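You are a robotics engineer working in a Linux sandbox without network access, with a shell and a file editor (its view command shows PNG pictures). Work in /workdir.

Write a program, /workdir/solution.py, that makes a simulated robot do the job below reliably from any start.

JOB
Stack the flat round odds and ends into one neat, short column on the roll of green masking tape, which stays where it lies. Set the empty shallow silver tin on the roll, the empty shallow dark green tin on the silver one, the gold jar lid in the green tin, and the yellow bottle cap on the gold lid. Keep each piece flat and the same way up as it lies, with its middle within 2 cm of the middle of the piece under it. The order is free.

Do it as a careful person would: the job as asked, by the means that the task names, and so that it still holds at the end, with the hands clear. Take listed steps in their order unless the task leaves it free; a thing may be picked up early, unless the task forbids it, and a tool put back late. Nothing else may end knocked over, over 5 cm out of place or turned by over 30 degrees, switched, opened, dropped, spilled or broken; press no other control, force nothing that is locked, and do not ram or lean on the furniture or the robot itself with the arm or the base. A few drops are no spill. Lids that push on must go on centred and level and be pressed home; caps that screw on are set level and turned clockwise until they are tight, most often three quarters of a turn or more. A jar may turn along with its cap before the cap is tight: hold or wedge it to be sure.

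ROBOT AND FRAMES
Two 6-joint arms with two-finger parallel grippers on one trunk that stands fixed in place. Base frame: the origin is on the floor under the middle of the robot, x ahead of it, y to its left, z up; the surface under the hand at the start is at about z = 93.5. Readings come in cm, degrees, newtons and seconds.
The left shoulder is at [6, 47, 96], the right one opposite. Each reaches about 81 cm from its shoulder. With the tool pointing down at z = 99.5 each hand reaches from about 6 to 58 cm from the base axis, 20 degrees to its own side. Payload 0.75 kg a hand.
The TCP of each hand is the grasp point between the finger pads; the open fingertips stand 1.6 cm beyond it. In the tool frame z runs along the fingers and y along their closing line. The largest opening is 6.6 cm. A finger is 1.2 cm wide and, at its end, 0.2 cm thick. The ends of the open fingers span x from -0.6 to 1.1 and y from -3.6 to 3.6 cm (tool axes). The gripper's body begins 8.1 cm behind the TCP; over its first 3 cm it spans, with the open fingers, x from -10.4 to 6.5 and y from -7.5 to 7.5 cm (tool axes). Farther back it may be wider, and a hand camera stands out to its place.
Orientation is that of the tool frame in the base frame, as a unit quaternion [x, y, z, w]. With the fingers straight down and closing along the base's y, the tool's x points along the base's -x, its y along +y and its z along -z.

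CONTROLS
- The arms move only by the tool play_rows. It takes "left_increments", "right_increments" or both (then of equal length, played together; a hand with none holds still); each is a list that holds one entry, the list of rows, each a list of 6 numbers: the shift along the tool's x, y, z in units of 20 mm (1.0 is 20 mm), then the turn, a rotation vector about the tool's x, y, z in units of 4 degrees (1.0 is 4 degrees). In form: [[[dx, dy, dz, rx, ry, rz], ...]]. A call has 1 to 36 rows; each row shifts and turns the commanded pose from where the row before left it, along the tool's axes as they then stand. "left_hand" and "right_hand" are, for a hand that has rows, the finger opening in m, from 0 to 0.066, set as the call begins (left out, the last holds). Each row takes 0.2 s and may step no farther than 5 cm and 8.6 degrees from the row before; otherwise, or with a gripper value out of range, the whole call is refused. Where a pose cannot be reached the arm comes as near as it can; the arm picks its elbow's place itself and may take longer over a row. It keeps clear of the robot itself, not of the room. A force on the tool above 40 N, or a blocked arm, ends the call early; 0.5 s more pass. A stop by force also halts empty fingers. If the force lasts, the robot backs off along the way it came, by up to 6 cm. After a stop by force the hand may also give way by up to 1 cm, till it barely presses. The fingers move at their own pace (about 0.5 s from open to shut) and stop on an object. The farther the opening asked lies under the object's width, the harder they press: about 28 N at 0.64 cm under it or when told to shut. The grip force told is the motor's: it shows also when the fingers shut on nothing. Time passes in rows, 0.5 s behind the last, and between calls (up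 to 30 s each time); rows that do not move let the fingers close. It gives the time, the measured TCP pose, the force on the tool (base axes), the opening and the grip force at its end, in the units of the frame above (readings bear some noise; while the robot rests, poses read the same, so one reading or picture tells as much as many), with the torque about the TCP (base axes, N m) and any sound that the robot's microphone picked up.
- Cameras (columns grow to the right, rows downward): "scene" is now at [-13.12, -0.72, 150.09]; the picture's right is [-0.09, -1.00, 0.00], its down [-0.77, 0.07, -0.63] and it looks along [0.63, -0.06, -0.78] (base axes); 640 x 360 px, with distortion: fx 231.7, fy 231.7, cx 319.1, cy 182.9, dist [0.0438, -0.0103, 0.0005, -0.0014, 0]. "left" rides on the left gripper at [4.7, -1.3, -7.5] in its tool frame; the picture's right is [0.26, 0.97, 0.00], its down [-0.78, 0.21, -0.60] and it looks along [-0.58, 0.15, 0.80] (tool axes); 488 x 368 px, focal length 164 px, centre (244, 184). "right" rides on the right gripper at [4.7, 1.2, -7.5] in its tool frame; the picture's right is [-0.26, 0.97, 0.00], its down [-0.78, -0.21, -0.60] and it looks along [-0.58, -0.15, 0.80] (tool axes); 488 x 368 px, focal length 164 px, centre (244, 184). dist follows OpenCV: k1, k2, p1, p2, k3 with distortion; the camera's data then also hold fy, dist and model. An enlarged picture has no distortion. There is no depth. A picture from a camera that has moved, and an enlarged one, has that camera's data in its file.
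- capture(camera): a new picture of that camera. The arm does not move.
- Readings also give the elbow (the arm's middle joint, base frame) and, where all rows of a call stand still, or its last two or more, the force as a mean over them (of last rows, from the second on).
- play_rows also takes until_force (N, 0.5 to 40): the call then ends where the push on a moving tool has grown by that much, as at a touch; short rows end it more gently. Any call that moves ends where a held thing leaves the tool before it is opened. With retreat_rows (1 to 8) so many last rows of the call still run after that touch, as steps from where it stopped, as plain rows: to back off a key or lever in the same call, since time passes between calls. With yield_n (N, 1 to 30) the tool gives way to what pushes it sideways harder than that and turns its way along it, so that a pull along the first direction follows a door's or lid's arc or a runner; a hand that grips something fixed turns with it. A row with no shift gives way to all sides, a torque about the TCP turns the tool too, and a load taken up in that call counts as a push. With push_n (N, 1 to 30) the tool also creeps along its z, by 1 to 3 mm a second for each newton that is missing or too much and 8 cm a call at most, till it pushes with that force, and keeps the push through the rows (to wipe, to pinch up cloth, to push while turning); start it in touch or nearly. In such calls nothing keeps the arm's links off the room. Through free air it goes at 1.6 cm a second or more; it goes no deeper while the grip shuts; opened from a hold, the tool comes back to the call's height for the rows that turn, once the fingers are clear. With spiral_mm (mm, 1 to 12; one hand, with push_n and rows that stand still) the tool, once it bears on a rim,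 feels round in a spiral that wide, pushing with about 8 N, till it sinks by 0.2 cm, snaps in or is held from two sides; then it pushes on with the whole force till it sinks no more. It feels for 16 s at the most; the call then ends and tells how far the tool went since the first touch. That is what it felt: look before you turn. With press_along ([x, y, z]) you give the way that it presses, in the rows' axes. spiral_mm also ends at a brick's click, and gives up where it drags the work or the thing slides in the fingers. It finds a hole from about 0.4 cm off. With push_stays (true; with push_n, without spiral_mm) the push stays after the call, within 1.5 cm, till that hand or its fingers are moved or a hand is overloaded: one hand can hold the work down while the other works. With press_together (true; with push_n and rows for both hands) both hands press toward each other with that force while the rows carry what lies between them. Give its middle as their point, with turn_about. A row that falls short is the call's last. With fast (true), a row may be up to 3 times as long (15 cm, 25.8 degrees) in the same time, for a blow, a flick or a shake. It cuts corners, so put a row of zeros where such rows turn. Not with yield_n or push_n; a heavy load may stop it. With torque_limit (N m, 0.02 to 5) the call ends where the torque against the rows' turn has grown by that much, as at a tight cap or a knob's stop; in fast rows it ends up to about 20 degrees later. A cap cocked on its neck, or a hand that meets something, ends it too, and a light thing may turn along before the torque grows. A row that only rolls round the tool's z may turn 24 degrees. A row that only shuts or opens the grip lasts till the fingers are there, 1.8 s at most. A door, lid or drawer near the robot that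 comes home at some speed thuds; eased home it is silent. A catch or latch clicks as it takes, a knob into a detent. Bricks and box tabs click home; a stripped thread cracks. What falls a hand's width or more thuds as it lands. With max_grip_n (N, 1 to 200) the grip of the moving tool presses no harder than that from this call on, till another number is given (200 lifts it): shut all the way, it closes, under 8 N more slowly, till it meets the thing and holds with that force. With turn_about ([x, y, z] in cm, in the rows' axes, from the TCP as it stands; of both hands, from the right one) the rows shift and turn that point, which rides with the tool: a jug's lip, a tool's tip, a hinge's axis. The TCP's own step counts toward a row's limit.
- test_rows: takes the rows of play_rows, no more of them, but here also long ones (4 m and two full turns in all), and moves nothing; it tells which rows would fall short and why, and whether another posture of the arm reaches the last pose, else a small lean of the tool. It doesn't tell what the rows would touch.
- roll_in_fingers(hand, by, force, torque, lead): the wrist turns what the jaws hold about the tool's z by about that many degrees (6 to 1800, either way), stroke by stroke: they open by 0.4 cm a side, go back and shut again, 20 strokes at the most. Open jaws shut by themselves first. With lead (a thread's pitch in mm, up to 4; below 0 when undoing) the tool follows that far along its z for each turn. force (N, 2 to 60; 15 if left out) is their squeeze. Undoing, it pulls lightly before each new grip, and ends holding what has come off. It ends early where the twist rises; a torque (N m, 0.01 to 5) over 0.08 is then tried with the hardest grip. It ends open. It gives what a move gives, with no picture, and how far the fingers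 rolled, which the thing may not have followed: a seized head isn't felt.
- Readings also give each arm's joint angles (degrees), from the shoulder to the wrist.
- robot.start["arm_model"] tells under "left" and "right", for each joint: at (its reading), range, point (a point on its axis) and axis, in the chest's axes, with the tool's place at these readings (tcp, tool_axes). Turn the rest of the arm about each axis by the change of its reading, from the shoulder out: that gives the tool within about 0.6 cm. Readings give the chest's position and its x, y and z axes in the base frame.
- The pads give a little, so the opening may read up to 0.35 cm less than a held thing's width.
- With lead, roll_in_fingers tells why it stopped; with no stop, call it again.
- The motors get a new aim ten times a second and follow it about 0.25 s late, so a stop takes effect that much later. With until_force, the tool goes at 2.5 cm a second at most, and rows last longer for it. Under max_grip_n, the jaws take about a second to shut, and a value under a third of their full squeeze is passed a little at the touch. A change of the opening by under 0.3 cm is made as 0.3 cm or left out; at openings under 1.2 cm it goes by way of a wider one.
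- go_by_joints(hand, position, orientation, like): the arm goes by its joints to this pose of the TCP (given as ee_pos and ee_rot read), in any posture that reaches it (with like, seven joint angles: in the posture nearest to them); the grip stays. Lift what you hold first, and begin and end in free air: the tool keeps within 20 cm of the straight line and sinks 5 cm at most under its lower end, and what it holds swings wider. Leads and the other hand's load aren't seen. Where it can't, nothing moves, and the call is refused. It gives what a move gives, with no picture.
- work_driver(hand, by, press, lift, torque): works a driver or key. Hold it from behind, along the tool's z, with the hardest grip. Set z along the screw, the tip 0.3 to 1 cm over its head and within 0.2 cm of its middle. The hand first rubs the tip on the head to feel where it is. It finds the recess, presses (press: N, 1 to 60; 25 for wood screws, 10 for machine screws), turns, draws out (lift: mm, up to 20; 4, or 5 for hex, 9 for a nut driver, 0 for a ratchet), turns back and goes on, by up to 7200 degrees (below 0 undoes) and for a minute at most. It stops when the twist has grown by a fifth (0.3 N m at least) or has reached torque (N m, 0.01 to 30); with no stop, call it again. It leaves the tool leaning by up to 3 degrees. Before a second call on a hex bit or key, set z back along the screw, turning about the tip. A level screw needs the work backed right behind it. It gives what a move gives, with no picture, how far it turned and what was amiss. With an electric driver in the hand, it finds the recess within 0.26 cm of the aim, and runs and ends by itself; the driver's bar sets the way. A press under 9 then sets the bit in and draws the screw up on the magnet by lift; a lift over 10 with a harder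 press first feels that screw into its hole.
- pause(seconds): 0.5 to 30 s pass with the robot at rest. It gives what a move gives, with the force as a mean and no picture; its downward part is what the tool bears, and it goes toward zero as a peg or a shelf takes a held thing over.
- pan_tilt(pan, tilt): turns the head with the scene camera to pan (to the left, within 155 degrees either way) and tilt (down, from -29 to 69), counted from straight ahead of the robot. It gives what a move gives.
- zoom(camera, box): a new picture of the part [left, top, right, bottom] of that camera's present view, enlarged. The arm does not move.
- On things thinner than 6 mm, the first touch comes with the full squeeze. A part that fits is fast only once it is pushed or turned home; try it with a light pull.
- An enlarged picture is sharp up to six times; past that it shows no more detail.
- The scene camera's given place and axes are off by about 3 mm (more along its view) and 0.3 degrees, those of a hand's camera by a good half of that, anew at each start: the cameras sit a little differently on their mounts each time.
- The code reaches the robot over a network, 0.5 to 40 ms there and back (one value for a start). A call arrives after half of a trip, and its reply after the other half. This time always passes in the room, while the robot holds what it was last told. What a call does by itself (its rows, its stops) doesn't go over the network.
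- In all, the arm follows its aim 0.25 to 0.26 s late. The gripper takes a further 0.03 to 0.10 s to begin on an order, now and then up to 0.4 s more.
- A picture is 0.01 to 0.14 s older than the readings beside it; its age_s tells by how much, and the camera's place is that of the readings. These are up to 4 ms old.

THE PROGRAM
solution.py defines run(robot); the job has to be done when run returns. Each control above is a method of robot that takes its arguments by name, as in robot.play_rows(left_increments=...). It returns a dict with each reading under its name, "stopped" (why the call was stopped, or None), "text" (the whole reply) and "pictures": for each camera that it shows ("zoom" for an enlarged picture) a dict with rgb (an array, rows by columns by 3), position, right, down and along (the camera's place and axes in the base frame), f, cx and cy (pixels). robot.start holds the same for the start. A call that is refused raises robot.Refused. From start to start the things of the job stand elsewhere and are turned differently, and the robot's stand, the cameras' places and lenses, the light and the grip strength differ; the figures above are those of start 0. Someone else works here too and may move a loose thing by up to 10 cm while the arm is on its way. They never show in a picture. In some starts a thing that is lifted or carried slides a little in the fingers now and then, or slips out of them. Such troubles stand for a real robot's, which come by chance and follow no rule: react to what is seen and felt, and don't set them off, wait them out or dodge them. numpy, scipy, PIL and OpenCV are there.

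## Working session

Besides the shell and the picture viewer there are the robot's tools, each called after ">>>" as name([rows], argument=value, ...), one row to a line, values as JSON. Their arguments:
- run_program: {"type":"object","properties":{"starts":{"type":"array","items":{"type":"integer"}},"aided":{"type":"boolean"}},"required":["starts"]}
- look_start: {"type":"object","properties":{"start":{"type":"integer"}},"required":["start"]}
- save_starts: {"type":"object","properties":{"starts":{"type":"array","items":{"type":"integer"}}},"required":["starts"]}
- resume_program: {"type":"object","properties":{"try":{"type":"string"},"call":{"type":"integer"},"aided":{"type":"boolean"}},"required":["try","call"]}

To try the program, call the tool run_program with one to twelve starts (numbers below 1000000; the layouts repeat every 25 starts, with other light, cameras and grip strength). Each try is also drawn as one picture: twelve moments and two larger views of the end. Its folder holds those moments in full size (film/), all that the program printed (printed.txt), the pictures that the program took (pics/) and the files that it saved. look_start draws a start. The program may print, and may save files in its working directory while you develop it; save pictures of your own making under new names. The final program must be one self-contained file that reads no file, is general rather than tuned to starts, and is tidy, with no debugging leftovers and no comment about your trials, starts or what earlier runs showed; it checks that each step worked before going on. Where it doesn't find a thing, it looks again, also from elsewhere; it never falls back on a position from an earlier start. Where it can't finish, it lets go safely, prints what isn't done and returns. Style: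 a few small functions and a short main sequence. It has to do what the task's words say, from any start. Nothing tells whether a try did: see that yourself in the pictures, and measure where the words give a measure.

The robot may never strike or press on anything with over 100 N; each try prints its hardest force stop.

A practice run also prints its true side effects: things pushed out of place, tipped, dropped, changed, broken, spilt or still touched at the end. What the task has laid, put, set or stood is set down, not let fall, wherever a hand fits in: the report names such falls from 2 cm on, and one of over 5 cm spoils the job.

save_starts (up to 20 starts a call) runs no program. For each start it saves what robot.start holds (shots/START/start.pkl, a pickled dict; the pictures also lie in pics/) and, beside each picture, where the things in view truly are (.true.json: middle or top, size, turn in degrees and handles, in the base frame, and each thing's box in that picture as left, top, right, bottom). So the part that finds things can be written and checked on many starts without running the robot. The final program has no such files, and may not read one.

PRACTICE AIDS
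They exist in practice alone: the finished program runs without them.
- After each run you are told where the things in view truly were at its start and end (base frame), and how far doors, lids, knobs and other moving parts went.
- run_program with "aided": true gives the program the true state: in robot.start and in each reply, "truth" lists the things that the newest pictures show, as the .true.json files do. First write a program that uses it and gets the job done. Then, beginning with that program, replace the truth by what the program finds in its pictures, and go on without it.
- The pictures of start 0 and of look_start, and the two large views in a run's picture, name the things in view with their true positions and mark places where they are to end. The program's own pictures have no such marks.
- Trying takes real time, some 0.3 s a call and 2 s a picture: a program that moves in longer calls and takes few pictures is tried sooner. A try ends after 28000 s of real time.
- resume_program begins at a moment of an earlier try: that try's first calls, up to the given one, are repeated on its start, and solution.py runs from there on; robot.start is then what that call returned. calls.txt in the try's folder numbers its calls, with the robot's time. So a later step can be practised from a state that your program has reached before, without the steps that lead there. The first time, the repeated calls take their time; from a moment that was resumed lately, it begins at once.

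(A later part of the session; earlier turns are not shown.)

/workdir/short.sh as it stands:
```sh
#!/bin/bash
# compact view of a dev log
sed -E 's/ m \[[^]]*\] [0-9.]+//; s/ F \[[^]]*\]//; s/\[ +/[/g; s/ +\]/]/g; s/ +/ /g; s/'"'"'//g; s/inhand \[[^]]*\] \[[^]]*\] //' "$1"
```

>>> run_program(starts=[1,2,5,10,11,12,13,14], aided=true)

```text
start 1: the program ran to its end; ended at 190 s after 143 calls; force stops 0; side effects: none; picture: runs/011_start1/film.png
truly, at the start (base frame, cm): tin of key leads middle [39.7, 41.0, 94.5], turned -33.0 degrees; masking tape middle [47.0, 15.0, 94.7], turned -90.0 degrees; green tin middle [33.7, -5.6, 94.5], turned 157.0 degrees; lid middle [38.0, 23.0, 94.2], turned -90.0 degrees; lid middle [38.0, 7.0, 94.1], turned -90.0 degrees; white keytop middle [65.0, -45.5, 95.6], turned -90.0 degrees; white keytop middle [65.0, -49.0, 95.6], turned -90.0 degrees; white keytop middle [65.0, -42.0, 95.6], turned -90.0 degrees; white keytop middle [65.0, -52.5, 95.6], turned -90.0 degrees; white keytop middle [65.0, -38.5, 95.6], turned -90.0 degrees; white keytop middle [65.0, -56.0, 95.6], turned -90.0 degrees; mixing cup middle [62.0, 26.0, 97.8], turned -90.0 degrees; white keytop middle [65.0, -35.0, 95.6], turned -90.0 degrees; white keytop middle [65.0, -59.5, 95.6], turned -90.0 degrees; keytop rack middle [64.7, -49.0, 95.0], turned -90.0 degrees; white keytop middle [65.0, -63.0, 95.6], turned -90.0 degrees
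truly, at the end (base frame, cm): tin of key leads middle [47.1, 15.1, 97.0], turned -64.0 degrees; masking tape middle [47.0, 15.0, 94.7], turned -90.0 degrees; green tin middle [47.4, 15.4, 99.0], turned -179.0 degrees; lid middle [47.3, 15.4, 99.1], turned -91.0 degrees; lid middle [47.4, 15.3, 100.5], turned -77.0 degrees; polishing rag middle [41.2, 69.5, 93.8], its own corners [[30.1, 78.2, 93.8], [32.8, 58.5, 94.1], [52.3, 61.1, 93.9], [49.9, 80.5, 93.8]], 100% lying open; white keytop middle [65.0, -45.5, 95.6], turned -90.0 degrees; white keytop middle [65.0, -49.0, 95.6], turned -90.0 degrees; white keytop middle [65.0, -42.0, 95.6], turned -90.0 degrees; white keytop middle [65.0, -52.5, 95.6], turned -90.0 degrees; white keytop middle [65.0, -38.5, 95.6], turned -90.0 degrees; white keytop middle [65.0, -56.0, 95.6], turned -90.0 degrees; sanding block middle [60.0, 63.0, 95.0], turned -10.0 degrees; white keytop middle [65.0, -35.0, 95.6], turned -90.0 degrees; white keytop middle [65.0, -59.5, 95.6], turned -90.0 degrees; keytop rack middle [64.7, -49.0, 95.0], turned -90.0 degrees
truly, parts that move: kitchen scale tare button slides from 0 (shut) to 2 (open) mm: -0 at the start, -0 to -0 on the way, -0 at the end; glue pot switch turns from -14 (shut) to 14 (open) degrees: -14 at the start, -14 to -14 on the way, -14 at the end
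The column is complete.

start 2: the program ran to its end; ended at 203 s after 148 calls; force stops 0; side effects: none; picture: runs/011_start2/film.png
truly, at the start (base frame, cm): tin of key leads middle [42.4, 31.8, 94.5], turned -72.0 degrees; masking tape middle [47.0, 5.0, 94.7], turned -90.0 degrees; green tin middle [43.7, -17.5, 94.5], turned 6.0 degrees; lid middle [38.0, 13.0, 94.2], turned -90.0 degrees; lid middle [38.0, -3.0, 94.1], turned -90.0 degrees; loose bare key middle [55.5, -12.3, 97.3], turned -90.0 degrees; kitchen scale tare button middle [58.4, 27.5, 95.4], slid to -0.0 (shut 0.0, open 0.2); loose bare key middle [58.8, -12.3, 97.3], turned -90.0 degrees; mixing cup middle [62.0, 16.0, 97.8], turned -90.0 degrees; key cradle middle [58.8, -13.5, 95.1], turned -90.0 degrees; loose bare key middle [62.1, -12.3, 97.3], turned -90.0 degrees; glue pot switch middle [66.4, -1.7, 98.2], turned to -14.0 degrees (shut -14.0, open 14.0); kitchen scale middle [67.0, 33.0, 94.4], turned -90.0 degrees
truly, at the end (base frame, cm): tin of key leads middle [46.8, 4.9, 97.0], turned -96.0 degrees; masking tape middle [47.0, 5.0, 94.7], turned -90.0 degrees; green tin middle [47.6, 4.8, 99.0], turned 18.0 degrees; lid middle [47.6, 4.6, 99.1], turned -89.0 degrees; lid middle [47.7, 4.4, 100.5], turned -90.0 degrees; polishing rag middle [41.2, 59.5, 93.8], its own corners [[30.1, 68.2, 93.8], [32.8, 48.5, 94.1], [52.3, 51.1, 93.9], [50.0, 70.4, 93.8]], 100% lying open; sanding block middle [60.0, 53.0, 95.0], turned -10.0 degrees; white keytop middle [65.0, -45.0, 95.6], turned -90.0 degrees; white keytop middle [65.0, -48.5, 95.6], turned -90.0 degrees; white keytop middle [65.0, -52.0, 95.6], turned -90.0 degrees; white keytop middle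 [65.0, -55.5, 95.6], turned -90.0 degrees; white keytop middle [65.0, -59.0, 95.6], turned -90.0 degrees; white keytop middle [65.0, -62.5, 95.6], turned -90.0 degrees; keytop rack middle [64.7, -59.0, 95.0], turned -90.0 degrees; white keytop middle [65.0, -66.0, 95.6], turned -90.0 degrees
truly, parts that move: kitchen scale tare button slides from 0 (shut) to 2 (open) mm: -0 at the start, -0 to -0 on the way, -0 at the end; glue pot switch turns from -14 (shut) to 14 (open) degrees: -14 at the start, -14 to -14 on the way, -14 at the end
The column is complete.

start 5: the program ran to its end; ended at 193 s after 144 calls; force stops 0; side effects: none; picture: runs/011_start5/film.png
truly, at the start (base frame, cm): tin of key leads middle [34.3, 42.6, 94.5], turned 32.0 degrees; masking tape middle [42.0, 15.0, 94.7], turned -90.0 degrees; green tin middle [30.8, -3.6, 94.5], turned 99.0 degrees; lid middle [33.0, 23.0, 94.2], turned -90.0 degrees; lid middle [33.0, 7.0, 94.1], turned -90.0 degrees; kitchen scale tare button middle [53.4, 37.5, 95.4], slid to -0.0 (shut 0.0, open 0.2); kitchen scale middle [62.0, 43.0, 94.4], turned -90.0 degrees; mixing cup middle [57.0, 26.0, 97.8], turned -90.0 degrees; sanding block middle [55.0, 63.0, 95.0], turned -10.0 degrees; polishing rag middle [36.2, 69.5, 93.8], its own corners [[25.1, 78.2, 93.8], [27.8, 58.5, 94.1], [47.3, 61.1, 93.9], [44.9, 80.5, 93.8]], 100% lying open; white keytop middle [60.0, -45.5, 95.6], turned -90.0 degrees; white keytop middle [60.0, -49.0, 95.6], turned -90.0 degrees; white keytop middle [60.0, -42.0, 95.6], turned -90.0 degrees; white keytop middle [60.0, -52.5, 95.6], turned -90.0 degrees; white keytop middle [60.0, -38.5, 95.6], turned -90.0 degrees; white keytop middle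 [60.0, -56.0, 95.6], turned -90.0 degrees
truly, at the end (base frame, cm): tin of key leads middle [42.2, 15.0, 97.0], turned -2.0 degrees; masking tape middle [42.0, 15.0, 94.7], turned -90.0 degrees; green tin middle [42.2, 14.8, 99.0], turned 114.0 degrees; lid middle [42.2, 14.8, 99.1], turned -90.0 degrees; lid middle [42.2, 14.7, 100.5], turned -78.0 degrees; polishing rag middle [36.2, 69.5, 93.8], its own corners [[25.1, 78.2, 93.8], [27.8, 58.5, 94.1], [47.3, 61.1, 93.9], [44.9, 80.5, 93.8]], 100% lying open; white keytop middle [60.0, -45.5, 95.6], turned -90.0 degrees; white keytop middle [60.0, -49.0, 95.6], turned -90.0 degrees; white keytop middle [60.0, -42.0, 95.6], turned -90.0 degrees; white keytop middle [60.0, -52.5, 95.6], turned -90.0 degrees; white keytop middle [60.0, -38.5, 95.6], turned -90.0 degrees; white keytop middle [60.0, -56.0, 95.6], turned -90.0 degrees; sanding block middle [55.0, 63.0, 95.0], turned -10.0 degrees; white keytop middle [60.0, -35.0, 95.6], turned -90.0 degrees; white keytop middle [60.0, -59.5, 95.6], turned -90.0 degrees; keytop rack middle [59.7, -49.0, 95.0], turned -90.0 degrees
truly, parts that move: kitchen scale tare button slides from 0 (shut) to 2 (open) mm: -0 at the start, -0 to -0 on the way, -0 at the end; glue pot switch turns from -14 (shut) to 14 (open) degrees: -14 at the start, -14 to -14 on the way, -14 at the end
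The column is complete.

start 10: the program ran to its end; ended at 215 s after 156 calls; force stops 0; side effects: none; picture: runs/011_start10/film.png
truly, at the start (base frame, cm): tin of key leads middle [48.8, 23.5, 94.5], turned 86.0 degrees; masking tape middle [47.0, 5.0, 94.7], turned -90.0 degrees; green tin middle [44.0, -25.0, 94.5], turned 79.0 degrees; lid middle [38.0, 13.0, 94.2], turned -90.0 degrees; lid middle [38.0, -3.0, 94.1], turned -90.0 degrees; polishing rag middle [41.2, 59.5, 93.8], its own corners [[30.1, 68.2, 93.8], [32.8, 48.5, 94.1], [52.3, 51.1, 93.9], [50.0, 70.4, 93.8]], 100% lying open; loose bare key middle [55.5, -12.3, 97.3], turned -90.0 degrees; loose bare key middle [58.8, -12.3, 97.3], turned -90.0 degrees; key cradle middle [58.8, -13.5, 95.1], turned -90.0 degrees; loose bare key middle [62.1, -12.3, 97.3], turned -90.0 degrees; sanding block middle [60.0, 53.0, 95.0], turned -10.0 degrees; glue pot switch middle [66.4, -1.7, 98.2], turned to -14.0 degrees (shut -14.0, open 14.0); safety goggles middle [70.6, 96.0, 99.7], turned -70.0 degrees; mixing cup middle [62.0, 16.0, 97.8], turned -90.0 degrees
truly, at the end (base frame, cm): tin of key leads middle [47.1, 4.8, 97.0], turned 75.0 degrees; masking tape middle [47.0, 5.0, 94.7], turned -90.0 degrees; green tin middle [47.4, 5.0, 99.0], turned 96.0 degrees; lid middle [47.4, 5.0, 99.1], turned -90.0 degrees; lid middle [47.6, 5.0, 100.5], turned -90.0 degrees; polishing rag middle [41.2, 59.5, 93.8], its own corners [[30.1, 68.2, 93.8], [32.8, 48.5, 94.1], [52.3, 51.1, 93.9], [50.0, 70.4, 93.8]], 100% lying open; sanding block middle [60.0, 53.0, 95.0], turned -10.0 degrees; white keytop middle [65.0, -48.5, 95.6], turned -90.0 degrees; white keytop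 middle [65.0, -45.0, 95.6], turned -90.0 degrees; white keytop middle [65.0, -52.0, 95.6], turned -90.0 degrees; white keytop middle [65.0, -55.5, 95.6], turned -90.0 degrees; white keytop middle [65.0, -59.0, 95.6], turned -90.0 degrees; white keytop middle [65.0, -62.5, 95.6], turned -90.0 degrees; keytop rack middle [64.7, -59.0, 95.0], turned -90.0 degrees; white keytop middle [65.0, -66.0, 95.6], turned -90.0 degrees
truly, parts that move: glue pot switch turns from -14 (shut) to 14 (open) degrees: -14 at the start, -14 to -14 on the way, -14 at the end; kitchen scale tare button slides from 0 (shut) to 2 (open) mm: -0 at the start, -0 to -0 on the way, -0 at the end
The column is complete.

start 11: the program ran to its end; ended at 197 s after 145 calls; force stops 0; side effects: none; picture: runs/011_start11/film.png
truly, at the start (base frame, cm): tin of key leads middle [33.4, 19.1, 94.5], turned -1.0 degrees; masking tape middle [42.0, 0.0, 94.7], turned -90.0 degrees; green tin middle [39.1, -28.9, 94.5], turned 128.0 degrees; lid middle [33.0, 8.0, 94.2], turned -90.0 degrees; lid middle [33.0, -8.0, 94.1], turned -90.0 degrees; loose bare key middle [50.5, -17.3, 97.3], turned -90.0 degrees; loose bare key middle [53.8, -17.3, 97.3], turned -90.0 degrees; key cradle middle [53.8, -18.5, 95.1], turned -90.0 degrees; loose bare key middle [57.1, -17.3, 97.3], turned -90.0 degrees; kitchen scale tare button middle [53.4, 22.5, 95.4], slid to -0.0 (shut 0.0, open 0.2); mixing cup middle [57.0, 11.0, 97.8], turned -90.0 degrees; glue pot switch middle [61.4, -6.7, 98.2], turned to -14.0 degrees (shut -14.0, open 14.0); kitchen scale middle [62.0, 28.0, 94.4], turned -90.0 degrees; jar of glue pearls middle [68.4, 11.3, 98.9], turned -121.0 degrees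; electric glue pot middle [70.7, -5.0, 99.7], turned -90.0 degrees; white keytop middle [60.0, -50.0, 95.6], turned -90.0 degrees
truly, at the end (base frame, cm): tin of key leads middle [42.1, -0.1, 97.0], turned -16.0 degrees; masking tape middle [42.0, 0.0, 94.7], turned -90.0 degrees; green tin middle [42.0, 0.0, 99.0], turned 151.0 degrees; lid middle [42.0, -0.1, 99.1], turned -87.0 degrees; lid middle [42.1, -0.1, 100.5], turned -91.0 degrees; polishing rag middle [36.2, 54.5, 93.8], its own corners [[25.1, 63.2, 93.8], [27.8, 43.5, 94.1], [47.3, 46.1, 93.9], [44.9, 65.5, 93.8]], 100% lying open; sanding block middle [55.0, 48.0, 95.0], turned -10.0 degrees; white keytop middle [60.0, -50.0, 95.6], turned -90.0 degrees; white keytop middle [60.0, -53.5, 95.6], turned -90.0 degrees; white keytop middle [60.0, -57.0, 95.6], turned -90.0 degrees; white keytop middle [60.0, -60.5, 95.6], turned -90.0 degrees; white keytop middle [60.0, -64.0, 95.6], turned -90.0 degrees; white keytop middle [60.0, -67.5, 95.6], turned -90.0 degrees; loose bare key middle [50.5, -17.3, 97.3], turned -90.0 degrees; keytop rack middle [59.7, -64.0, 95.0], turned -90.0 degrees; loose bare key middle [53.8, -17.3, 97.3], turned -90.0 degrees
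truly, parts that move: kitchen scale tare button slides from 0 (shut) to 2 (open) mm: -0 at the start, -0 to -0 on the way, -0 at the end; glue pot switch turns from -14 (shut) to 14 (open) degrees: -14 at the start, -14 to -14 on the way, -14 at the end
The column is complete.

start 12: the program ran to its end; ended at 218 s after 163 calls; force stops 0; side effects: none; picture: runs/011_start12/film.png
truly, at the start (base frame, cm): tin of key leads middle [49.0, 30.1, 94.5], turned -83.0 degrees; masking tape middle [47.0, 15.0, 94.7], turned -90.0 degrees; green tin middle [37.6, -13.0, 94.5], turned 20.0 degrees; lid middle [38.0, 23.0, 94.2], turned -90.0 degrees; lid middle [38.0, 7.0, 94.1], turned -90.0 degrees; mixing cup middle [62.0, 26.0, 97.8], turned -90.0 degrees; white keytop middle [65.0, -45.5, 95.6], turned -90.0 degrees; white keytop middle [65.0, -49.0, 95.6], turned -90.0 degrees; white keytop middle [65.0, -42.0, 95.6], turned -90.0 degrees; white keytop middle [65.0, -52.5, 95.6], turned -90.0 degrees; white keytop middle [65.0, -38.5, 95.6], turned -90.0 degrees; white keytop middle [65.0, -56.0, 95.6], turned -90.0 degrees; white keytop middle [65.0, -35.0, 95.6], turned -90.0 degrees; white keytop middle [65.0, -59.5, 95.6], turned -90.0 degrees; keytop rack middle [64.7, -49.0, 95.0], turned -90.0 degrees; white keytop middle [65.0, -63.0, 95.6], turned -90.0 degrees
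truly, at the end (base frame, cm): tin of key leads middle [46.9, 15.2, 97.0], turned -109.0 degrees; masking tape middle [47.0, 15.0, 94.7], turned -90.0 degrees; green tin middle [47.0, 14.9, 99.0], turned 39.0 degrees; lid middle [47.0, 14.9, 99.1], turned -88.0 degrees; lid middle [47.1, 14.8, 100.5], turned -79.0 degrees; polishing rag middle [41.2, 69.5, 93.8], its own corners [[30.1, 78.2, 93.8], [32.8, 58.5, 94.1], [52.3, 61.1, 93.9], [49.9, 80.5, 93.8]], 100% lying open; white keytop middle [65.0, -45.5, 95.6], turned -90.0 degrees; white keytop middle [65.0, -49.0, 95.6], turned -90.0 degrees; white keytop middle [65.0, -42.0, 95.6], turned -90.0 degrees; white keytop middle [65.0, -52.5, 95.6], turned -90.0 degrees; white keytop middle [65.0, -38.5, 95.6], turned -90.0 degrees; white keytop middle [65.0, -56.0, 95.6], turned -90.0 degrees; sanding block middle [60.0, 63.0, 95.0], turned -10.0 degrees; white keytop middle [65.0, -35.0, 95.6], turned -90.0 degrees; white keytop middle [65.0, -59.5, 95.6], turned -90.0 degrees; keytop rack middle [64.7, -49.0, 95.0], turned -90.0 degrees
truly, parts that move: kitchen scale tare button slides from 0 (shut) to 2 (open) mm: -0 at the start, -0 to -0 on the way, -0 at the end; glue pot switch turns from -14 (shut) to 14 (open) degrees: -14 at the start, -14 to -14 on the way, -14 at the end
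Looking again: the silver tin has been moved
The column is complete.

start 13: the program ran to its end; ended at 210 s after 155 calls; force stops 0; side effects: none; picture: runs/011_start13/film.png
truly, at the start (base frame, cm): tin of key leads middle [38.9, 27.2, 94.5], turned 31.0 degrees; masking tape middle [42.0, 0.0, 94.7], turned -90.0 degrees; green tin middle [33.7, -21.6, 94.5], turned 69.0 degrees; lid middle [33.0, 8.0, 94.2], turned -90.0 degrees; lid middle [33.0, -8.0, 94.1], turned -90.0 degrees; kitchen scale tare button middle [53.4, 22.5, 95.4], slid to -0.0 (shut 0.0, open 0.2); loose bare key middle [50.5, -17.3, 97.3], turned -90.0 degrees; mixing cup middle [57.0, 11.0, 97.8], turned -90.0 degrees; loose bare key middle [53.8, -17.3, 97.3], turned -90.0 degrees; key cradle middle [53.8, -18.5, 95.1], turned -90.0 degrees; loose bare key middle [57.1, -17.3, 97.3], turned -90.0 degrees; kitchen scale middle [62.0, 28.0, 94.4], turned -90.0 degrees; glue pot switch middle [61.4, -6.7, 98.2], turned to -14.0 degrees (shut -14.0, open 14.0); jar of glue pearls middle [68.4, 12.5, 98.9], turned 18.0 degrees; polishing rag middle [36.2, 54.5, 93.8], its own corners [[25.1, 63.2, 93.8], [27.8, 43.5, 94.1], [47.3, 46.1, 93.9], [44.9, 65.5, 93.8]], 100% lying open; sanding block middle [55.0, 48.0, 95.0], turned -10.0 degrees
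truly, at the end (base frame, cm): tin of key leads middle [42.0, 0.0, 97.0], turned 1.0 degrees; masking tape middle [42.0, 0.0, 94.7], turned -90.0 degrees; green tin middle [41.9, 0.1, 99.0], turned 81.0 degrees; lid middle [41.7, -0.2, 99.1], turned -87.0 degrees; lid middle [41.8, -0.2, 100.5], turned -93.0 degrees; polishing rag middle [36.2, 54.5, 93.8], its own corners [[25.1, 63.2, 93.8], [27.8, 43.5, 94.1], [47.3, 46.1, 93.9], [44.9, 65.5, 93.8]], 100% lying open; sanding block middle [55.0, 48.0, 95.0], turned -10.0 degrees; white keytop middle [60.0, -50.0, 95.6], turned -90.0 degrees; white keytop middle [60.0, -53.5, 95.6], turned -90.0 degrees; white keytop middle [60.0, -57.0, 95.6], turned -90.0 degrees; white keytop middle [60.0, -60.5, 95.6], turned -90.0 degrees; white keytop middle [60.0, -64.0, 95.6], turned -90.0 degrees; white keytop middle [60.0, -67.5, 95.6], turned -90.0 degrees; loose bare key middle [50.5, -17.3, 97.3], turned -90.0 degrees; keytop rack middle [59.7, -64.0, 95.0], turned -90.0 degrees; white keytop middle [60.0, -71.0, 95.6], turned -90.0 degrees
truly, parts that move: kitchen scale tare button slides from 0 (shut) to 2 (open) mm: -0 at the start, -0 to -0 on the way, -0 at the end; glue pot switch turns from -14 (shut) to 14 (open) degrees: -14 at the start, -14 to -14 on the way, -14 at the end
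Looking again: the green tin is not where it was
The column is complete.

start 14: the program ran to its end; ended at 185 s after 173 calls; force stops 0; side effects: none; picture: runs/011_start14/film.png
truly, at the start (base frame, cm): tin of key leads middle [45.1, 35.4, 94.5], turned -96.0 degrees; masking tape middle [47.0, 15.0, 94.7], turned -90.0 degrees; green tin middle [37.8, -12.4, 94.5], turned 29.0 degrees; lid middle [38.0, 23.0, 94.2], turned -90.0 degrees; lid middle [38.0, 7.0, 94.1], turned -90.0 degrees; kitchen scale tare button middle [58.4, 37.5, 95.4], slid to -0.0 (shut 0.0, open 0.2); mixing cup middle [62.0, 26.0, 97.8], turned -90.0 degrees; white keytop middle [65.0, -49.0, 95.6], turned -90.0 degrees; white keytop middle [65.0, -45.5, 95.6], turned -90.0 degrees; white keytop middle [65.0, -52.5, 95.6], turned -90.0 degrees; white keytop middle [65.0, -42.0, 95.6], turned -90.0 degrees; white keytop middle [65.0, -38.5, 95.6], turned -90.0 degrees; white keytop middle [65.0, -56.0, 95.6], turned -90.0 degrees; white keytop middle [65.0, -59.5, 95.6], turned -90.0 degrees; white keytop middle [65.0, -35.0, 95.6], turned -90.0 degrees; keytop rack middle [64.7, -49.0, 95.0], turned -90.0 degrees
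truly, at the end (base frame, cm): tin of key leads middle [45.6, 13.3, 97.0], turned -112.0 degrees; masking tape middle [46.8, 15.0, 94.7], turned -90.0 degrees; green tin middle [47.0, 14.4, 99.0], turned 48.0 degrees; lid middle [38.0, 23.0, 94.2], turned -90.0 degrees; lid middle [38.0, 7.0, 94.1], turned -90.0 degrees; polishing rag middle [41.2, 69.5, 93.8], its own corners [[30.1, 78.2, 93.8], [32.8, 58.5, 94.1], [52.3, 61.1, 93.9], [49.9, 80.5, 93.8]], 100% lying open; kitchen scale tare button middle [58.4, 37.5, 95.4], slid to -0.0 (shut 0.0, open 0.2); white keytop middle [65.0, -49.0, 95.6], turned -90.0 degrees; white keytop middle [65.0, -45.5, 95.6], turned -90.0 degrees; white keytop middle [65.0, -52.5, 95.6], turned -90.0 degrees; white keytop middle [65.0, -42.0, 95.6], turned -90.0 degrees; white keytop middle [65.0, -38.5, 95.6], turned -90.0 degrees; white keytop middle [65.0, -56.0, 95.6], turned -90.0 degrees; sanding block middle [60.0, 63.0, 95.0], turned -10.0 degrees; white keytop middle [65.0, -59.5, 95.6], turned -90.0 degrees; white keytop middle [65.0, -35.0, 95.6], turned -90.0 degrees
truly, parts that move: kitchen scale tare button slides from 0 (shut) to 2 (open) mm: -0 at the start, -0 to -0 on the way, -0 at the end; glue pot switch turns from -14 (shut) to 14 (open) degrees: -14 at the start, -14 to -14 on the way, -14 at the end
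Looking again: the tape is not to be seen
Looking again: the tape is not to be seen
Looking again: the tape is not to be seen
Looking again: the tape is not to be seen
Looking again: the tape is not to be seen
Looking again: the tape is not to be seen
Looking again: the tape is not to be seen
Looking again: the tape is not to be seen
Not done: tape, silver tin, green tin, jar lid, bottle cap
```

```bash
cd /workdir && ./short.sh runs/011_start14/dev.txt | awk '/PLAN green/{f=1} f' | awk '/fingers.*\[0 /{g=1} g || /PLAN/' | grep -vE "colour" | cut -c1-215 | head -24; grep -h has_moved runs/011_*/dev.txt | awk '{printf "%s:%s ", $2,$3}'; ls runs/011_start14/d*.jpg | tr '\n' ' ' | sed 's/runs.011_start14.//g' | cut -c1-300
```

```text
PLAN green tin left cost 24 take [41.62 -9.97 95.99] [-61.63 40.] put [49.73 18.82 100.49] [-37.51 40.] goal [47.59 15.08 98.]
 fingers#58 [0 200] -> 0.37 33.2 moved [-0. -0.04 -0.02]
 travel#59 goal [41.69 -9.93 97.36] err [-0.2 0.3 0.08] lag [-0.09 0.12 -4.02] stretch 3.6
 look#60 E [0.06 0.43 0.05] [0.52 -0.1 0.02] {green: 0.64} HELD [38.13 -12.02 95.1] tilt 0.6 w 0.36 true ([37.7, -12.0, 96.1], 1)
 travel#61 goal [49.67 18.62 101.98] err [-0.11 0.22 1.2] lag [0.28 -0.03 -1.96] stretch 15.7
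 look#63 E [-0.17 -0.01 -0.98] [-0.06 -0.37 2.] {tape: 0.54, silver: 0.63, green: 0.63} HELD [46.8 15.34 101.42] tilt 2.0 w 0.36 true ([47.1, 15.1, 101.7], 1)
 nudge#64 [0.78 -0.18 -2.23] -> err [-0.31 -0.16 0.57] [0.33 -0.61 -0.14] lag [-0.23 -0.09 -0.41]
 nudge#65 [0.31 0.16 -0.57] -> err [0.02 0.05 0.04] [-0.37 -0.07 0.2] lag [-0.22 -0.05 -0.37]
 look#66 E [-0.13 0.18 -1.15] [1.48 -0.24 0.97] {tape: 0.54, silver: 0.52, green: 0.67} HELD [47.47 15.36 99.63] tilt 1.4 w 0.36 true ([48.0, 14.9, 99.6], 2)
 nudge#67 [0.11 -0.33 -1.03] -> err [0.2 0.16 0.56] [-0.57 -0.62 0.03] lag [-0.01 0.13 0.19]
 nudge#68 [-0.2 -0.16 -0.56] -> err [0.22 0.07 0.55] [-0.25 -0.83 0.05] lag [0.21 0.2 0.74]
 nudge#69 [-0.22 -0.07 -0.55] -> err [0.24 0.06 0.53] [-0.49 -0.83 0.37] lag [0.46 0.26 1.27]
 nudge#70 [-0.24 -0.06 -0.53] -> err [0.19 0. 0.53] [-0.54 -0.78 -0.19] lag [0.64 0.26 1.8]
 look#71 E [-0.07 0.24 -1.05] [1.67 -0.63 0.7] {tape: 0.54, silver: 0.46, green: 0.68} HELD [47.85 15.09 98.95] tilt 1.4 w 0.36 true ([48.3, 14.6, 99.1], 1)
 nudge#72 [-0.23 -0.04 -1.07] -> err [0.2 -0. 1.05] [-0.83 -0.89 0.37] lag [0.84 0.26 2.85]
 fingers#74 [1.96] -> 1.96 0.0 moved [-0.49 -0.25 -1.9]
 travel#75 goal [49.35 18.29 101.77] err [-0.31 0.19 0.64] lag [0.02 -0.03 -2.56] stretch 14.4
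 travel#76 goal [49.03 18.48 106.5] err [-0.54 0.28 0.61] lag [0.03 -0.1 -2.56] stretch 12.5
survey#81 stacked 0 done 0 lid [38.36 23.07 93.5] t0 0.74 cap [38.38 7.03 93.5] t0 0.75
 truth {silver: ([45.6, 13.3, 97.0], 0), tape: ([46.8, 15.0, 94.7], 0), green: ([47.0, 14.4, 99.0], 0), lid: ([38.0, 23.0, 94.2], 0), cap: ([38.0, 7.0, 94.1], 0)}
survey#85 stacked 0 done 0 green [53.16 15.37 93.5] t0 0.43 lid [38.35 23.04 93.5] t0 0.74 cap [38.38 6.99 93.5] t0 0.77
 truth {silver: ([45.6, 13.3, 97.0], 0), tape: ([46.8, 15.0, 94.7], 0), green: ([47.0, 14.4, 99.0], 0), lid: ([38.0, 23.0, 94.2], 0), cap: ([38.0, 7.0, 94.1], 0)}
survey#89 stacked 0 done 0 lid [38.36 23.08 93.5] t0 0.75 cap [38.4 7.01 93.5] t0 0.76
 truth {silver: ([45.6, 13.3, 97.0], 0), tape: ([46.8, 15.0, 94.7], 0), green: ([47.0, 14.4, 99.0], 0), lid: ([38.0, 23.0, 94.2], 0), cap: ([38.0, 7.0, 94.1], 0)}
False:0.44 False:0.59 False:0.56 False:0.54 False:0.41 False:0.36 False:0.57 False:0.53 False:0.35 False:0.45 False:0.62 False:0.49 True:0.04 False:0.39 False:0.61 False:0.63 False:0.59 False:0.38 False:0.03 False:0.47 False:0.55 False:0.52 False:0.35 False:0.49 False:0.37 False:0.41 False:0.6 False:0.58 False:0.32 False:0.52 False:0.58 False:0.59 d006.jpg d007.jpg d010.jpg d011.jpg d013.jpg d015.jpg d017.jpg d021.jpg d023.jpg d025.jpg d028.jpg d038.jpg d039.jpg d043.jpg d044.jpg d048.jpg d052.jpg d055.jpg d060.jpg d063.jpg d066.jpg d071.jpg d081.jpg d085.jpg d089.jpg d093.jpg d097.jpg d101.jpg d105.jpg d109.jpg d113.jpg d117.jpg d121.jpg d12
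```

```bash
cd /workdir && ls && wc -l core.py tail.py && sed -n 1,330p core.py
```

```text
D.pkl
core.py
dev.txt
mont.py
pics
probe_tail.py
runs
short.sh
shots
solution.py
start0
summ.py
t1.py
t2.py
t3.py
t4.py
t5.py
t6.py
t7.py
t8.py
t9.py
tail.py
view
vis.py
  821 core.py
  103 tail.py
  924 total
"""Stack the silver tin, the green tin, the jar lid and the bottle cap on the roll of tape.

The head camera finds the pieces and checks the column. The hand cameras fit the pieces' rims to
tell where a hand truly is and how a piece sits in its fingers. Lengths are in cm; a pose is a
4 x 4 matrix, and a piece's pose has its origin in the middle of its foot and z along its axis.
"""
from collections import namedtuple

import cv2
import numpy as np
from scipy.spatial.transform import Rotation

TABLE = 93.5
UP = np.array([0.0, 0.0, 1.0])

# deck: height of the face that closes the piece; seat: height at which the next piece rests;
# rings: (radius, height) of its visible edges; tint and spread: its colour against the bench's;
# opening, squeeze and tips: finger gap, grip force and fingertip height for taking it.
Kind = namedtuple("Kind", "radius height deck seat rings tint spread opening squeeze tips")
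KINDS = {
    "tape": Kind(5.55, 2.5, 2.5, 2.5, [(5.59, 2.5), (4.16, 2.52), (3.76, 2.51), (5.58, 0.15)],
                 (-0.45, -0.60, 0.28), (0.35, 0.20, 0.14), None, None, None),
    "silver tin": Kind(4.30, 2.0, 0.4, 2.0, [(4.30, 2.03), (4.27, 0.42), (4.33, 0.17)],
                       (-0.38, -0.13, -0.12), (0.35, 0.07, 0.08), 3.0, 200, 0.75),
    "green tin": Kind(4.30, 2.0, 0.4, 0.4, [(4.30, 2.0), (4.25, 0.43), (4.31, 0.22)],
                      (-0.85, -0.43, -0.05), (0.45, 0.15, 0.14), 3.0, 200, 0.75),
    "jar lid": Kind(2.84, 1.5, 1.5, 1.5, [(2.84, 1.52), (2.89, 0.18)],
                    (-0.48, 0.08, 0.62), (0.35, 0.10, 0.25), 6.6, 15, 0.9),
    "bottle cap": Kind(1.52, 1.25, 1.25, None, [(1.53, 1.26), (1.54, 0.06)],
                       (-0.05, 0.02, 1.00), (0.30, 0.14, 0.45), 5.5, 12, 0.35),
}
COLUMN = list(KINDS)
TINS = ("silver tin", "green tin")

# One finger in tool axes, y counted outward from its face at the tip.
FINGER_EDGES = np.array([[(0.81, 0.16, 1.51), (1.53, 1.6, -1.89)],
                         [(-0.27, 0.04, 1.41), (-2.12, 0.55, -4.09)],
                         [(-0.02, 0.0, 1.58), (0.68, 0.03, 1.65)]])
FINGER_BLADE = np.array([(-0.15, 0, 1.6), (0.8, 0, 1.6), (0.8, 0.2, 1.6), (-0.15, 0.2, 1.6),
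                         (1.95, 2.5, -3.9), (1.95, 0.55, -3.9), (-2.3, 0.6, -5), (-2.3, 2.8, -5)])
FINGER_ROOT = np.array([(x, y, z) for y in (0.7, 2.9) for x, z in
                        [(1.95, -3.9), (2.6, -4.7), (2.65, -5.4), (1.9, -7), (-1.9, -5.6), (-1.9, -7)]])
PINCH = np.array([0.33, 0.0, 1.3])
TIP_CORNER = np.array([0.8, 0.0, 1.6])

MAP_X, MAP_Y, MAP_STEP = (15.0, 70.0), (-65.0, 65.0), 0.2
SEEN = 0.3          # least edge agreement of a piece where it is expected
FOUND = 0.42        # least edge agreement of a piece that is searched for
NEAT = 1.0          # largest offset accepted for the top piece of the column
CENTRED = 1.6       # largest offset accepted for a piece that already bears others
MISREAD = 2.8       # the most by which a hand's reading and the head camera can disagree
SLACK = 3.5         # how far friction lets a shoulder hang below its command, degrees
CLEAR = TABLE + 13  # height at which the hand is over everything near the column
FLAT = 5.0          # largest tilt accepted, degrees


class Retry(Exception):
    """A step did not work; the scene has to be looked at again."""


# ---------------------------------------------------------------- geometry

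def pose_of(position, rotation=np.eye(3)):
    pose = np.eye(4)
    pose[:3, :3], pose[:3, 3] = rotation, position
    return pose


def apply(pose, points):
    return points @ pose[:3, :3].T + pose[:3, 3]


def unit(vectors):
    return vectors / (np.linalg.norm(vectors, axis=-1, keepdims=True) + 1e-12)


def raised(pose, height):
    return pose_of(height * UP) @ pose


def motion(step, pivot):
    """The rigid motion of a shift step[:3] and a turn step[3:] about the pivot."""
    turn = Rotation.from_rotvec(step[3:]).as_matrix()
    return pose_of(pivot + step[:3] - turn @ pivot, turn)


def tool_axes(yaw, pitch):
    """Fingers down, then tilted by pitch toward the heading yaw (degrees)."""
    return Rotation.from_euler("ZY", [yaw, 180 - pitch], degrees=True).as_matrix()


def tilt(pose):
    return np.degrees(np.arccos(np.clip(pose[2, 2], -1, 1)))


def offset(a, b):
    return np.linalg.norm(a[:2, 3] - b[:2, 3])


def circle(count):
    angles = np.arange(count) * 2 * np.pi / count
    return np.column_stack([np.cos(angles), np.sin(angles), np.zeros(count)])


def both_fingers(points, opening):
    return [(points + [0, opening / 2, 0]) * [1, side, 1] for side in (-1, 1)]


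def hidden_by(name, pose, points, eye):
    """Which points the piece's wall or deck hides from the eye."""
    kind, inverse = KINDS[name], np.linalg.inv(pose)
    start = apply(inverse, points)
    ray = unit(apply(inverse, eye) - start)
    a = (ray[:, :2] ** 2).sum(1) + 1e-9
    b = (start[:, :2] * ray[:, :2]).sum(1)
    square = b * b - a * ((start[:, :2] ** 2).sum(1) - kind.radius ** 2)
    run = (kind.deck - start[:, 2]) / (ray[:, 2] + 1e-9)
    hidden = (run > 0.05) & (np.linalg.norm(start[:, :2] + run[:, None] * ray[:, :2], axis=1) < kind.radius)
    for sign, least in ((-1, 0.3), (1, 0.0)):
        run = (-b + sign * np.sqrt(np.abs(square))) / a
        height = start[:, 2] + run * ray[:, 2]
        hidden |= (square > 0) & (run > least) & (height > 0) & (height < kind.height - 0.03)
    return hidden


# ---------------------------------------------------------------- fitting outlines to a picture

def camera_pose(picture):
    return pose_of(picture["position"], np.column_stack([picture[k] for k in ("right", "down", "along")]))


class View:
    """A picture with its camera's pose and its edge maps."""

    def __init__(self, picture):
        self.rgb, self.focal = picture["rgb"], picture["f"]
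        self.centre = np.array([picture["cx"], picture["cy"]])
        self.pose = camera_pose(picture)
        self.mask = np.zeros(self.rgb.shape[:2], np.uint8)
        smooth = cv2.GaussianBlur(self.rgb.astype(np.float32), (0, 0), 0.8)
        red, green, blue = cv2.split(smooth)
        total = red + green + blue + 60
        self.shades = np.dstack([np.log(total), 6 * (red - green) / total, 4 * (green - blue) / total])
        soft = cv2.GaussianBlur(self.shades, (0, 0), 1.0)
        gx, gy = cv2.Sobel(soft, cv2.CV_32F, 1, 0) / 8, cv2.Sobel(soft, cv2.CV_32F, 0, 1) / 8
        xx, xy, yy = (gx * gx).sum(2), (gx * gy).sum(2), (gy * gy).sum(2)
        self.grain = np.dstack([xx - yy, 2 * xy]) / (xx + yy + 0.025 ** 2)[..., None]

    def project(self, points):
        local = (points - self.pose[:3, 3]) @ self.pose[:3, :3]
        return self.centre + self.focal * local[..., :2] / np.maximum(local[..., 2:], 0.01)

    def normals(self, points, tangents):
        along = unit(self.project(points + 0.01 * tangents) - self.project(points))
        return np.stack([along[..., 1], -along[..., 0]], -1)

    def shows(self, points):
        pixels = self.project(points)
        inside = ((pixels > 3) & (pixels < np.array(self.mask.shape[::-1]) - 3)).all(1)
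        inside[inside] = self.mask[tuple(pixels[inside].astype(int).T[::-1])] == 0
        return inside

    def outline(self, things, blockers):
        """Points and tangents of those edges of the things that no blocker hides."""
        eye, points, tangents = self.pose[:3, 3], [], []
        for name, pose in things.items():
            kind, local_eye = KINDS[name], apply(np.linalg.inv(pose), eye)
            scale = self.focal / np.linalg.norm(local_eye)
            for radius, height in kind.rings:
                spokes = circle(int(np.clip(1.5 * radius * scale, 16, 90)))
                points.append(apply(pose, radius * spokes + height * UP))
                tangents.append(np.cross(UP, spokes) @ pose[:3, :3].T)
            ratio = kind.radius / (np.linalg.norm(local_eye[:2]) + 1e-9)
            for sign in (-1, 1) if ratio < 0.8 else ():
                angle = np.arctan2(local_eye[1], local_eye[0]) + sign * np.arccos(ratio)
                flank = (kind.radius + 0.03) * np.array([np.cos(angle), np.sin(angle), 0])
                points.append(apply(pose, flank + np.outer([0.3, 0.5, 0.7], kind.height * UP)))
                tangents.append(np.tile(pose[:3, 2], (3, 1)))
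        points, tangents = np.vstack(points), np.vstack(tangents)
        keep = self.shows(points)
        for name, pose in {**blockers, **things}.items():
            keep &= ~hidden_by(name, pose, points, eye)
        return points[keep], tangents[keep]

    def nearest_edges(self, points, tangents, reach):
        """For each point, how many pixels off the best edge within reach lies, and its weight."""
        steps = np.arange(-reach - 0.75, reach + 0.76, 0.25)
        profile = sample(self.shades, self.project(points)[:, None]
                         + steps[:, None] * self.normals(points, tangents)[:, None])
        contrast, steps = np.linalg.norm(profile[:, 6:] - profile[:, :-6], axis=2), steps[3:-3]
        peaks = (contrast[:, 1:-1] >= contrast[:, :-2]) & (contrast[:, 1:-1] > contrast[:, 2:])
        contrast, steps = contrast[:, 1:-1], steps[1:-1]
        weight = peaks * contrast / (contrast + 0.1) * np.exp(-0.5 * (steps / reach) ** 2)
        return steps[weight.argmax(1)], weight.max(1)

    def support(self, points, tangents):
        """For each point, 0 to 1 for how well an edge of the right direction passes through it."""
        if len(points) == 0:
            return np.zeros(0)
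        miss, weight = self.nearest_edges(points, tangents, 2.0)
        aligned = alignment(self.grain, self.project(points)[None], self.normals(points, tangents)[None])[0]
        return np.sqrt(weight * np.clip(aligned, 0, 1)) * np.exp(-0.5 * miss ** 2)

    def agreement(self, name, pose, blockers):
        """Mean support of a piece's outline, lowered where only little of it is in view."""
        support = self.support(*self.outline({name: pose}, blockers))
        return support.sum() / max(len(support), 15)


def sample(image, pixels):
    grid = (pixels - 0.5).astype(np.float32)
    return cv2.remap(image, grid[..., 0], grid[..., 1], cv2.INTER_LINEAR)


def alignment(grain, pixels, normals):
    values, nx, ny = sample(grain, pixels), normals[..., 0], normals[..., 1]
    return values[..., 0] * (nx * nx - ny * ny) + values[..., 1] * 2 * nx * ny


def refine(view, edges, step, pivot, sigma):
    """Pull the outline edges(motion) onto the picture's edges; gives its support and the step."""
    for reach in (5, 4, 3, 2, 2, 1.5):
        points, tangents = edges(motion(step, pivot))
        if len(points) < 10:
            return 0.0, step
        miss, weight = view.nearest_edges(points, tangents, reach)
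        pixels, normals = view.project(points), view.normals(points, tangents)
        nudges = [*np.eye(3), *(np.cross(axis, points - pivot - step[:3]) for axis in np.eye(3))]
        slopes = np.column_stack([((view.project(points + 1e-3 * nudge) - pixels) * normals).sum(1) / 1e-3
                                  for nudge in nudges])
        change = np.zeros(6)
        for _ in range(4):
            trust = weight / (1 + ((miss - slopes @ change) / (0.35 * reach)) ** 2)
            change = np.linalg.solve(slopes.T @ (slopes * trust[:, None]) + np.diag(sigma ** -2),
                                     slopes.T @ (trust * miss) - step / sigma ** 2)
        step = step + change
    return (view.support(*edges(motion(step, pivot))) - 0.2).sum() - 0.5 * ((step / sigma) ** 2).sum(), step


def search(view, edges, pivot, shift, turn):
    """The rigid motion, of about shift cm and turn degrees, that lays edges(motion) on the picture."""
    sigma = np.concatenate([np.broadcast_to(shift, 3), np.radians(np.broadcast_to(turn, 3))]) + 1e-4
    points, tangents = edges(np.eye(4))
    if len(points) < 10:
        return np.eye(4)
    stride = 1 + len(points) // 200
    points, normals = points[::stride], view.normals(points, tangents)[::stride]
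    random, seeds = np.random.default_rng(0), np.zeros((1, 6))
    grain = view.grain * (view.mask == 0)[..., None]
    for blur, spread in ((3.0, 1.2), (2.0, 0.35), (1.0, 0.12)):
        steps = np.resize(seeds, (2400, 6)) + spread * sigma * random.standard_normal((2400, 6))
        moved = (points - pivot) @ Rotation.from_rotvec(-steps[:, 3:]).as_matrix() + pivot + steps[:, None, :3]
        score = alignment(cv2.GaussianBlur(grain, (0, 0), blur), view.project(moved), normals).mean(1)
        order = np.argsort(0.002 * ((steps / sigma) ** 2).sum(1) - score)[:400]
        steps, pixels, seeds = steps[order], view.project(moved[order]), []
        while len(steps) and len(seeds) < 4 * blur:
            seeds.append(steps[0])
            apart = np.linalg.norm(pixels - pixels[0], axis=2).mean(1) > 2 * blur
            steps, pixels = steps[apart], pixels[apart]
    fits = [refine(view, edges, seed, pivot, sigma) for seed in [np.zeros(6), *seeds]]
    return motion(max(fits, key=lambda fit: fit[0])[1], pivot)


def fit_piece(view, name, guess, blockers, shift, turn):
    """The piece's pose near the guess, and how well the picture agrees with it."""
    pivot = apply(guess, KINDS[name].height / 2 * UP)
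    pose = search(view, lambda move: view.outline({name: move @ guess}, blockers), pivot, shift, turn) @ guess
    return pose, view.agreement(name, pose, blockers)


# ---------------------------------------------------------------- the head camera

def map_grid(height):
    x, y = np.meshgrid(np.arange(*MAP_X, MAP_STEP), np.arange(*MAP_Y, MAP_STEP), indexing="ij")
    return np.dstack([x, y, np.full_like(x, height)])


def tints(rgb):
    """Brightness, red against green and green against blue, as logarithms."""
    red, green, blue = np.moveaxis(np.log(rgb.astype(np.float32) + 8), -1, 0)
    return np.stack([(red + green + blue) / 3, red - green, green - blue], -1)


def ring_mean(image, inner, outer):
    span = np.arange(-int(outer / MAP_STEP), int(outer / MAP_STEP) + 1) * MAP_STEP
    radius = np.hypot(*np.meshgrid(span, span))
    kernel = ((radius >= inner) & (radius <= outer)).astype(np.float32)
    return cv2.filter2D(image, -1, kernel / kernel.sum())


def bench_tints(view):
    """The picture's tints against those of the bench top."""
    image, grid = tints(cv2.GaussianBlur(view.rgb, (0, 0), 1.0)), map_grid(TABLE)[::3, ::3]
    grid = grid[(abs(grid[..., 0] - 40) < 8) & (abs(grid[..., 1]) < 40)]
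    return image - np.median(sample(image, view.project(grid[view.shows(grid)])[None])[0], axis=0)


def colour_miss(name, tint):
    return np.linalg.norm((tint - KINDS[name].tint) / KINDS[name].spread, axis=-1).astype(np.float32)


def has_colour(view, name, pose):
    """Whether the piece's deck, lying at this pose, shows its own colour, not another's or the bench's."""
    kind = KINDS[name]
    deck = np.vstack([share * kind.radius * circle(16) for share in (0.2, 0.4, 0.6)]) + kind.deck * UP
    tint = np.median(sample(bench_tints(view), view.project(apply(pose, deck))[None])[0], axis=0)
    rivals = [colour_miss(key, tint) + 0.5 for key in COLUMN[1:]] + [np.linalg.norm(tint[1:]) / 0.075, 4.0]
    return colour_miss(name, tint) < min(rivals)


def likeness(view, name, height):
    """A map of how much each place looks like the middle of the piece, with its top at this height."""
    kind = KINDS[name]
    match = sample(np.exp(-0.5 * colour_miss(name, bench_tints(view)) ** 2), view.project(map_grid(height)))
    inside = ring_mean(match, 4.3 if name == "tape" else 0, kind.radius - 0.2)
    return inside - 0.7 * ring_mean(match, kind.radius + 1.0, kind.radius + 2.5)


def candidates(view, name, level):
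    """Where the piece may lie with its foot at this level, going by its colour; the likeliest first."""
    scores = likeness(view, name, level + KINDS[name].height)
    peaks = np.argwhere((scores == cv2.dilate(scores, np.ones((21, 21)))) & (scores > 0.15))
    return [pose_of(map_grid(level)[tuple(peak)]) for peak in sorted(peaks, key=lambda peak: -scores[tuple(peak)])[:4]]


def find(view, name, guesses, blockers):
    """The best fitting pose of the piece lying flat near one of the guesses, or None."""
    fits = [fit_piece(view, name, guess, blockers, (0.8, 0.8, 0), 0) for guess in guesses]
    pose, agreement = max(fits, key=lambda fit: fit[1], default=(None, 0))
    return pose if agreement > FOUND else None
```

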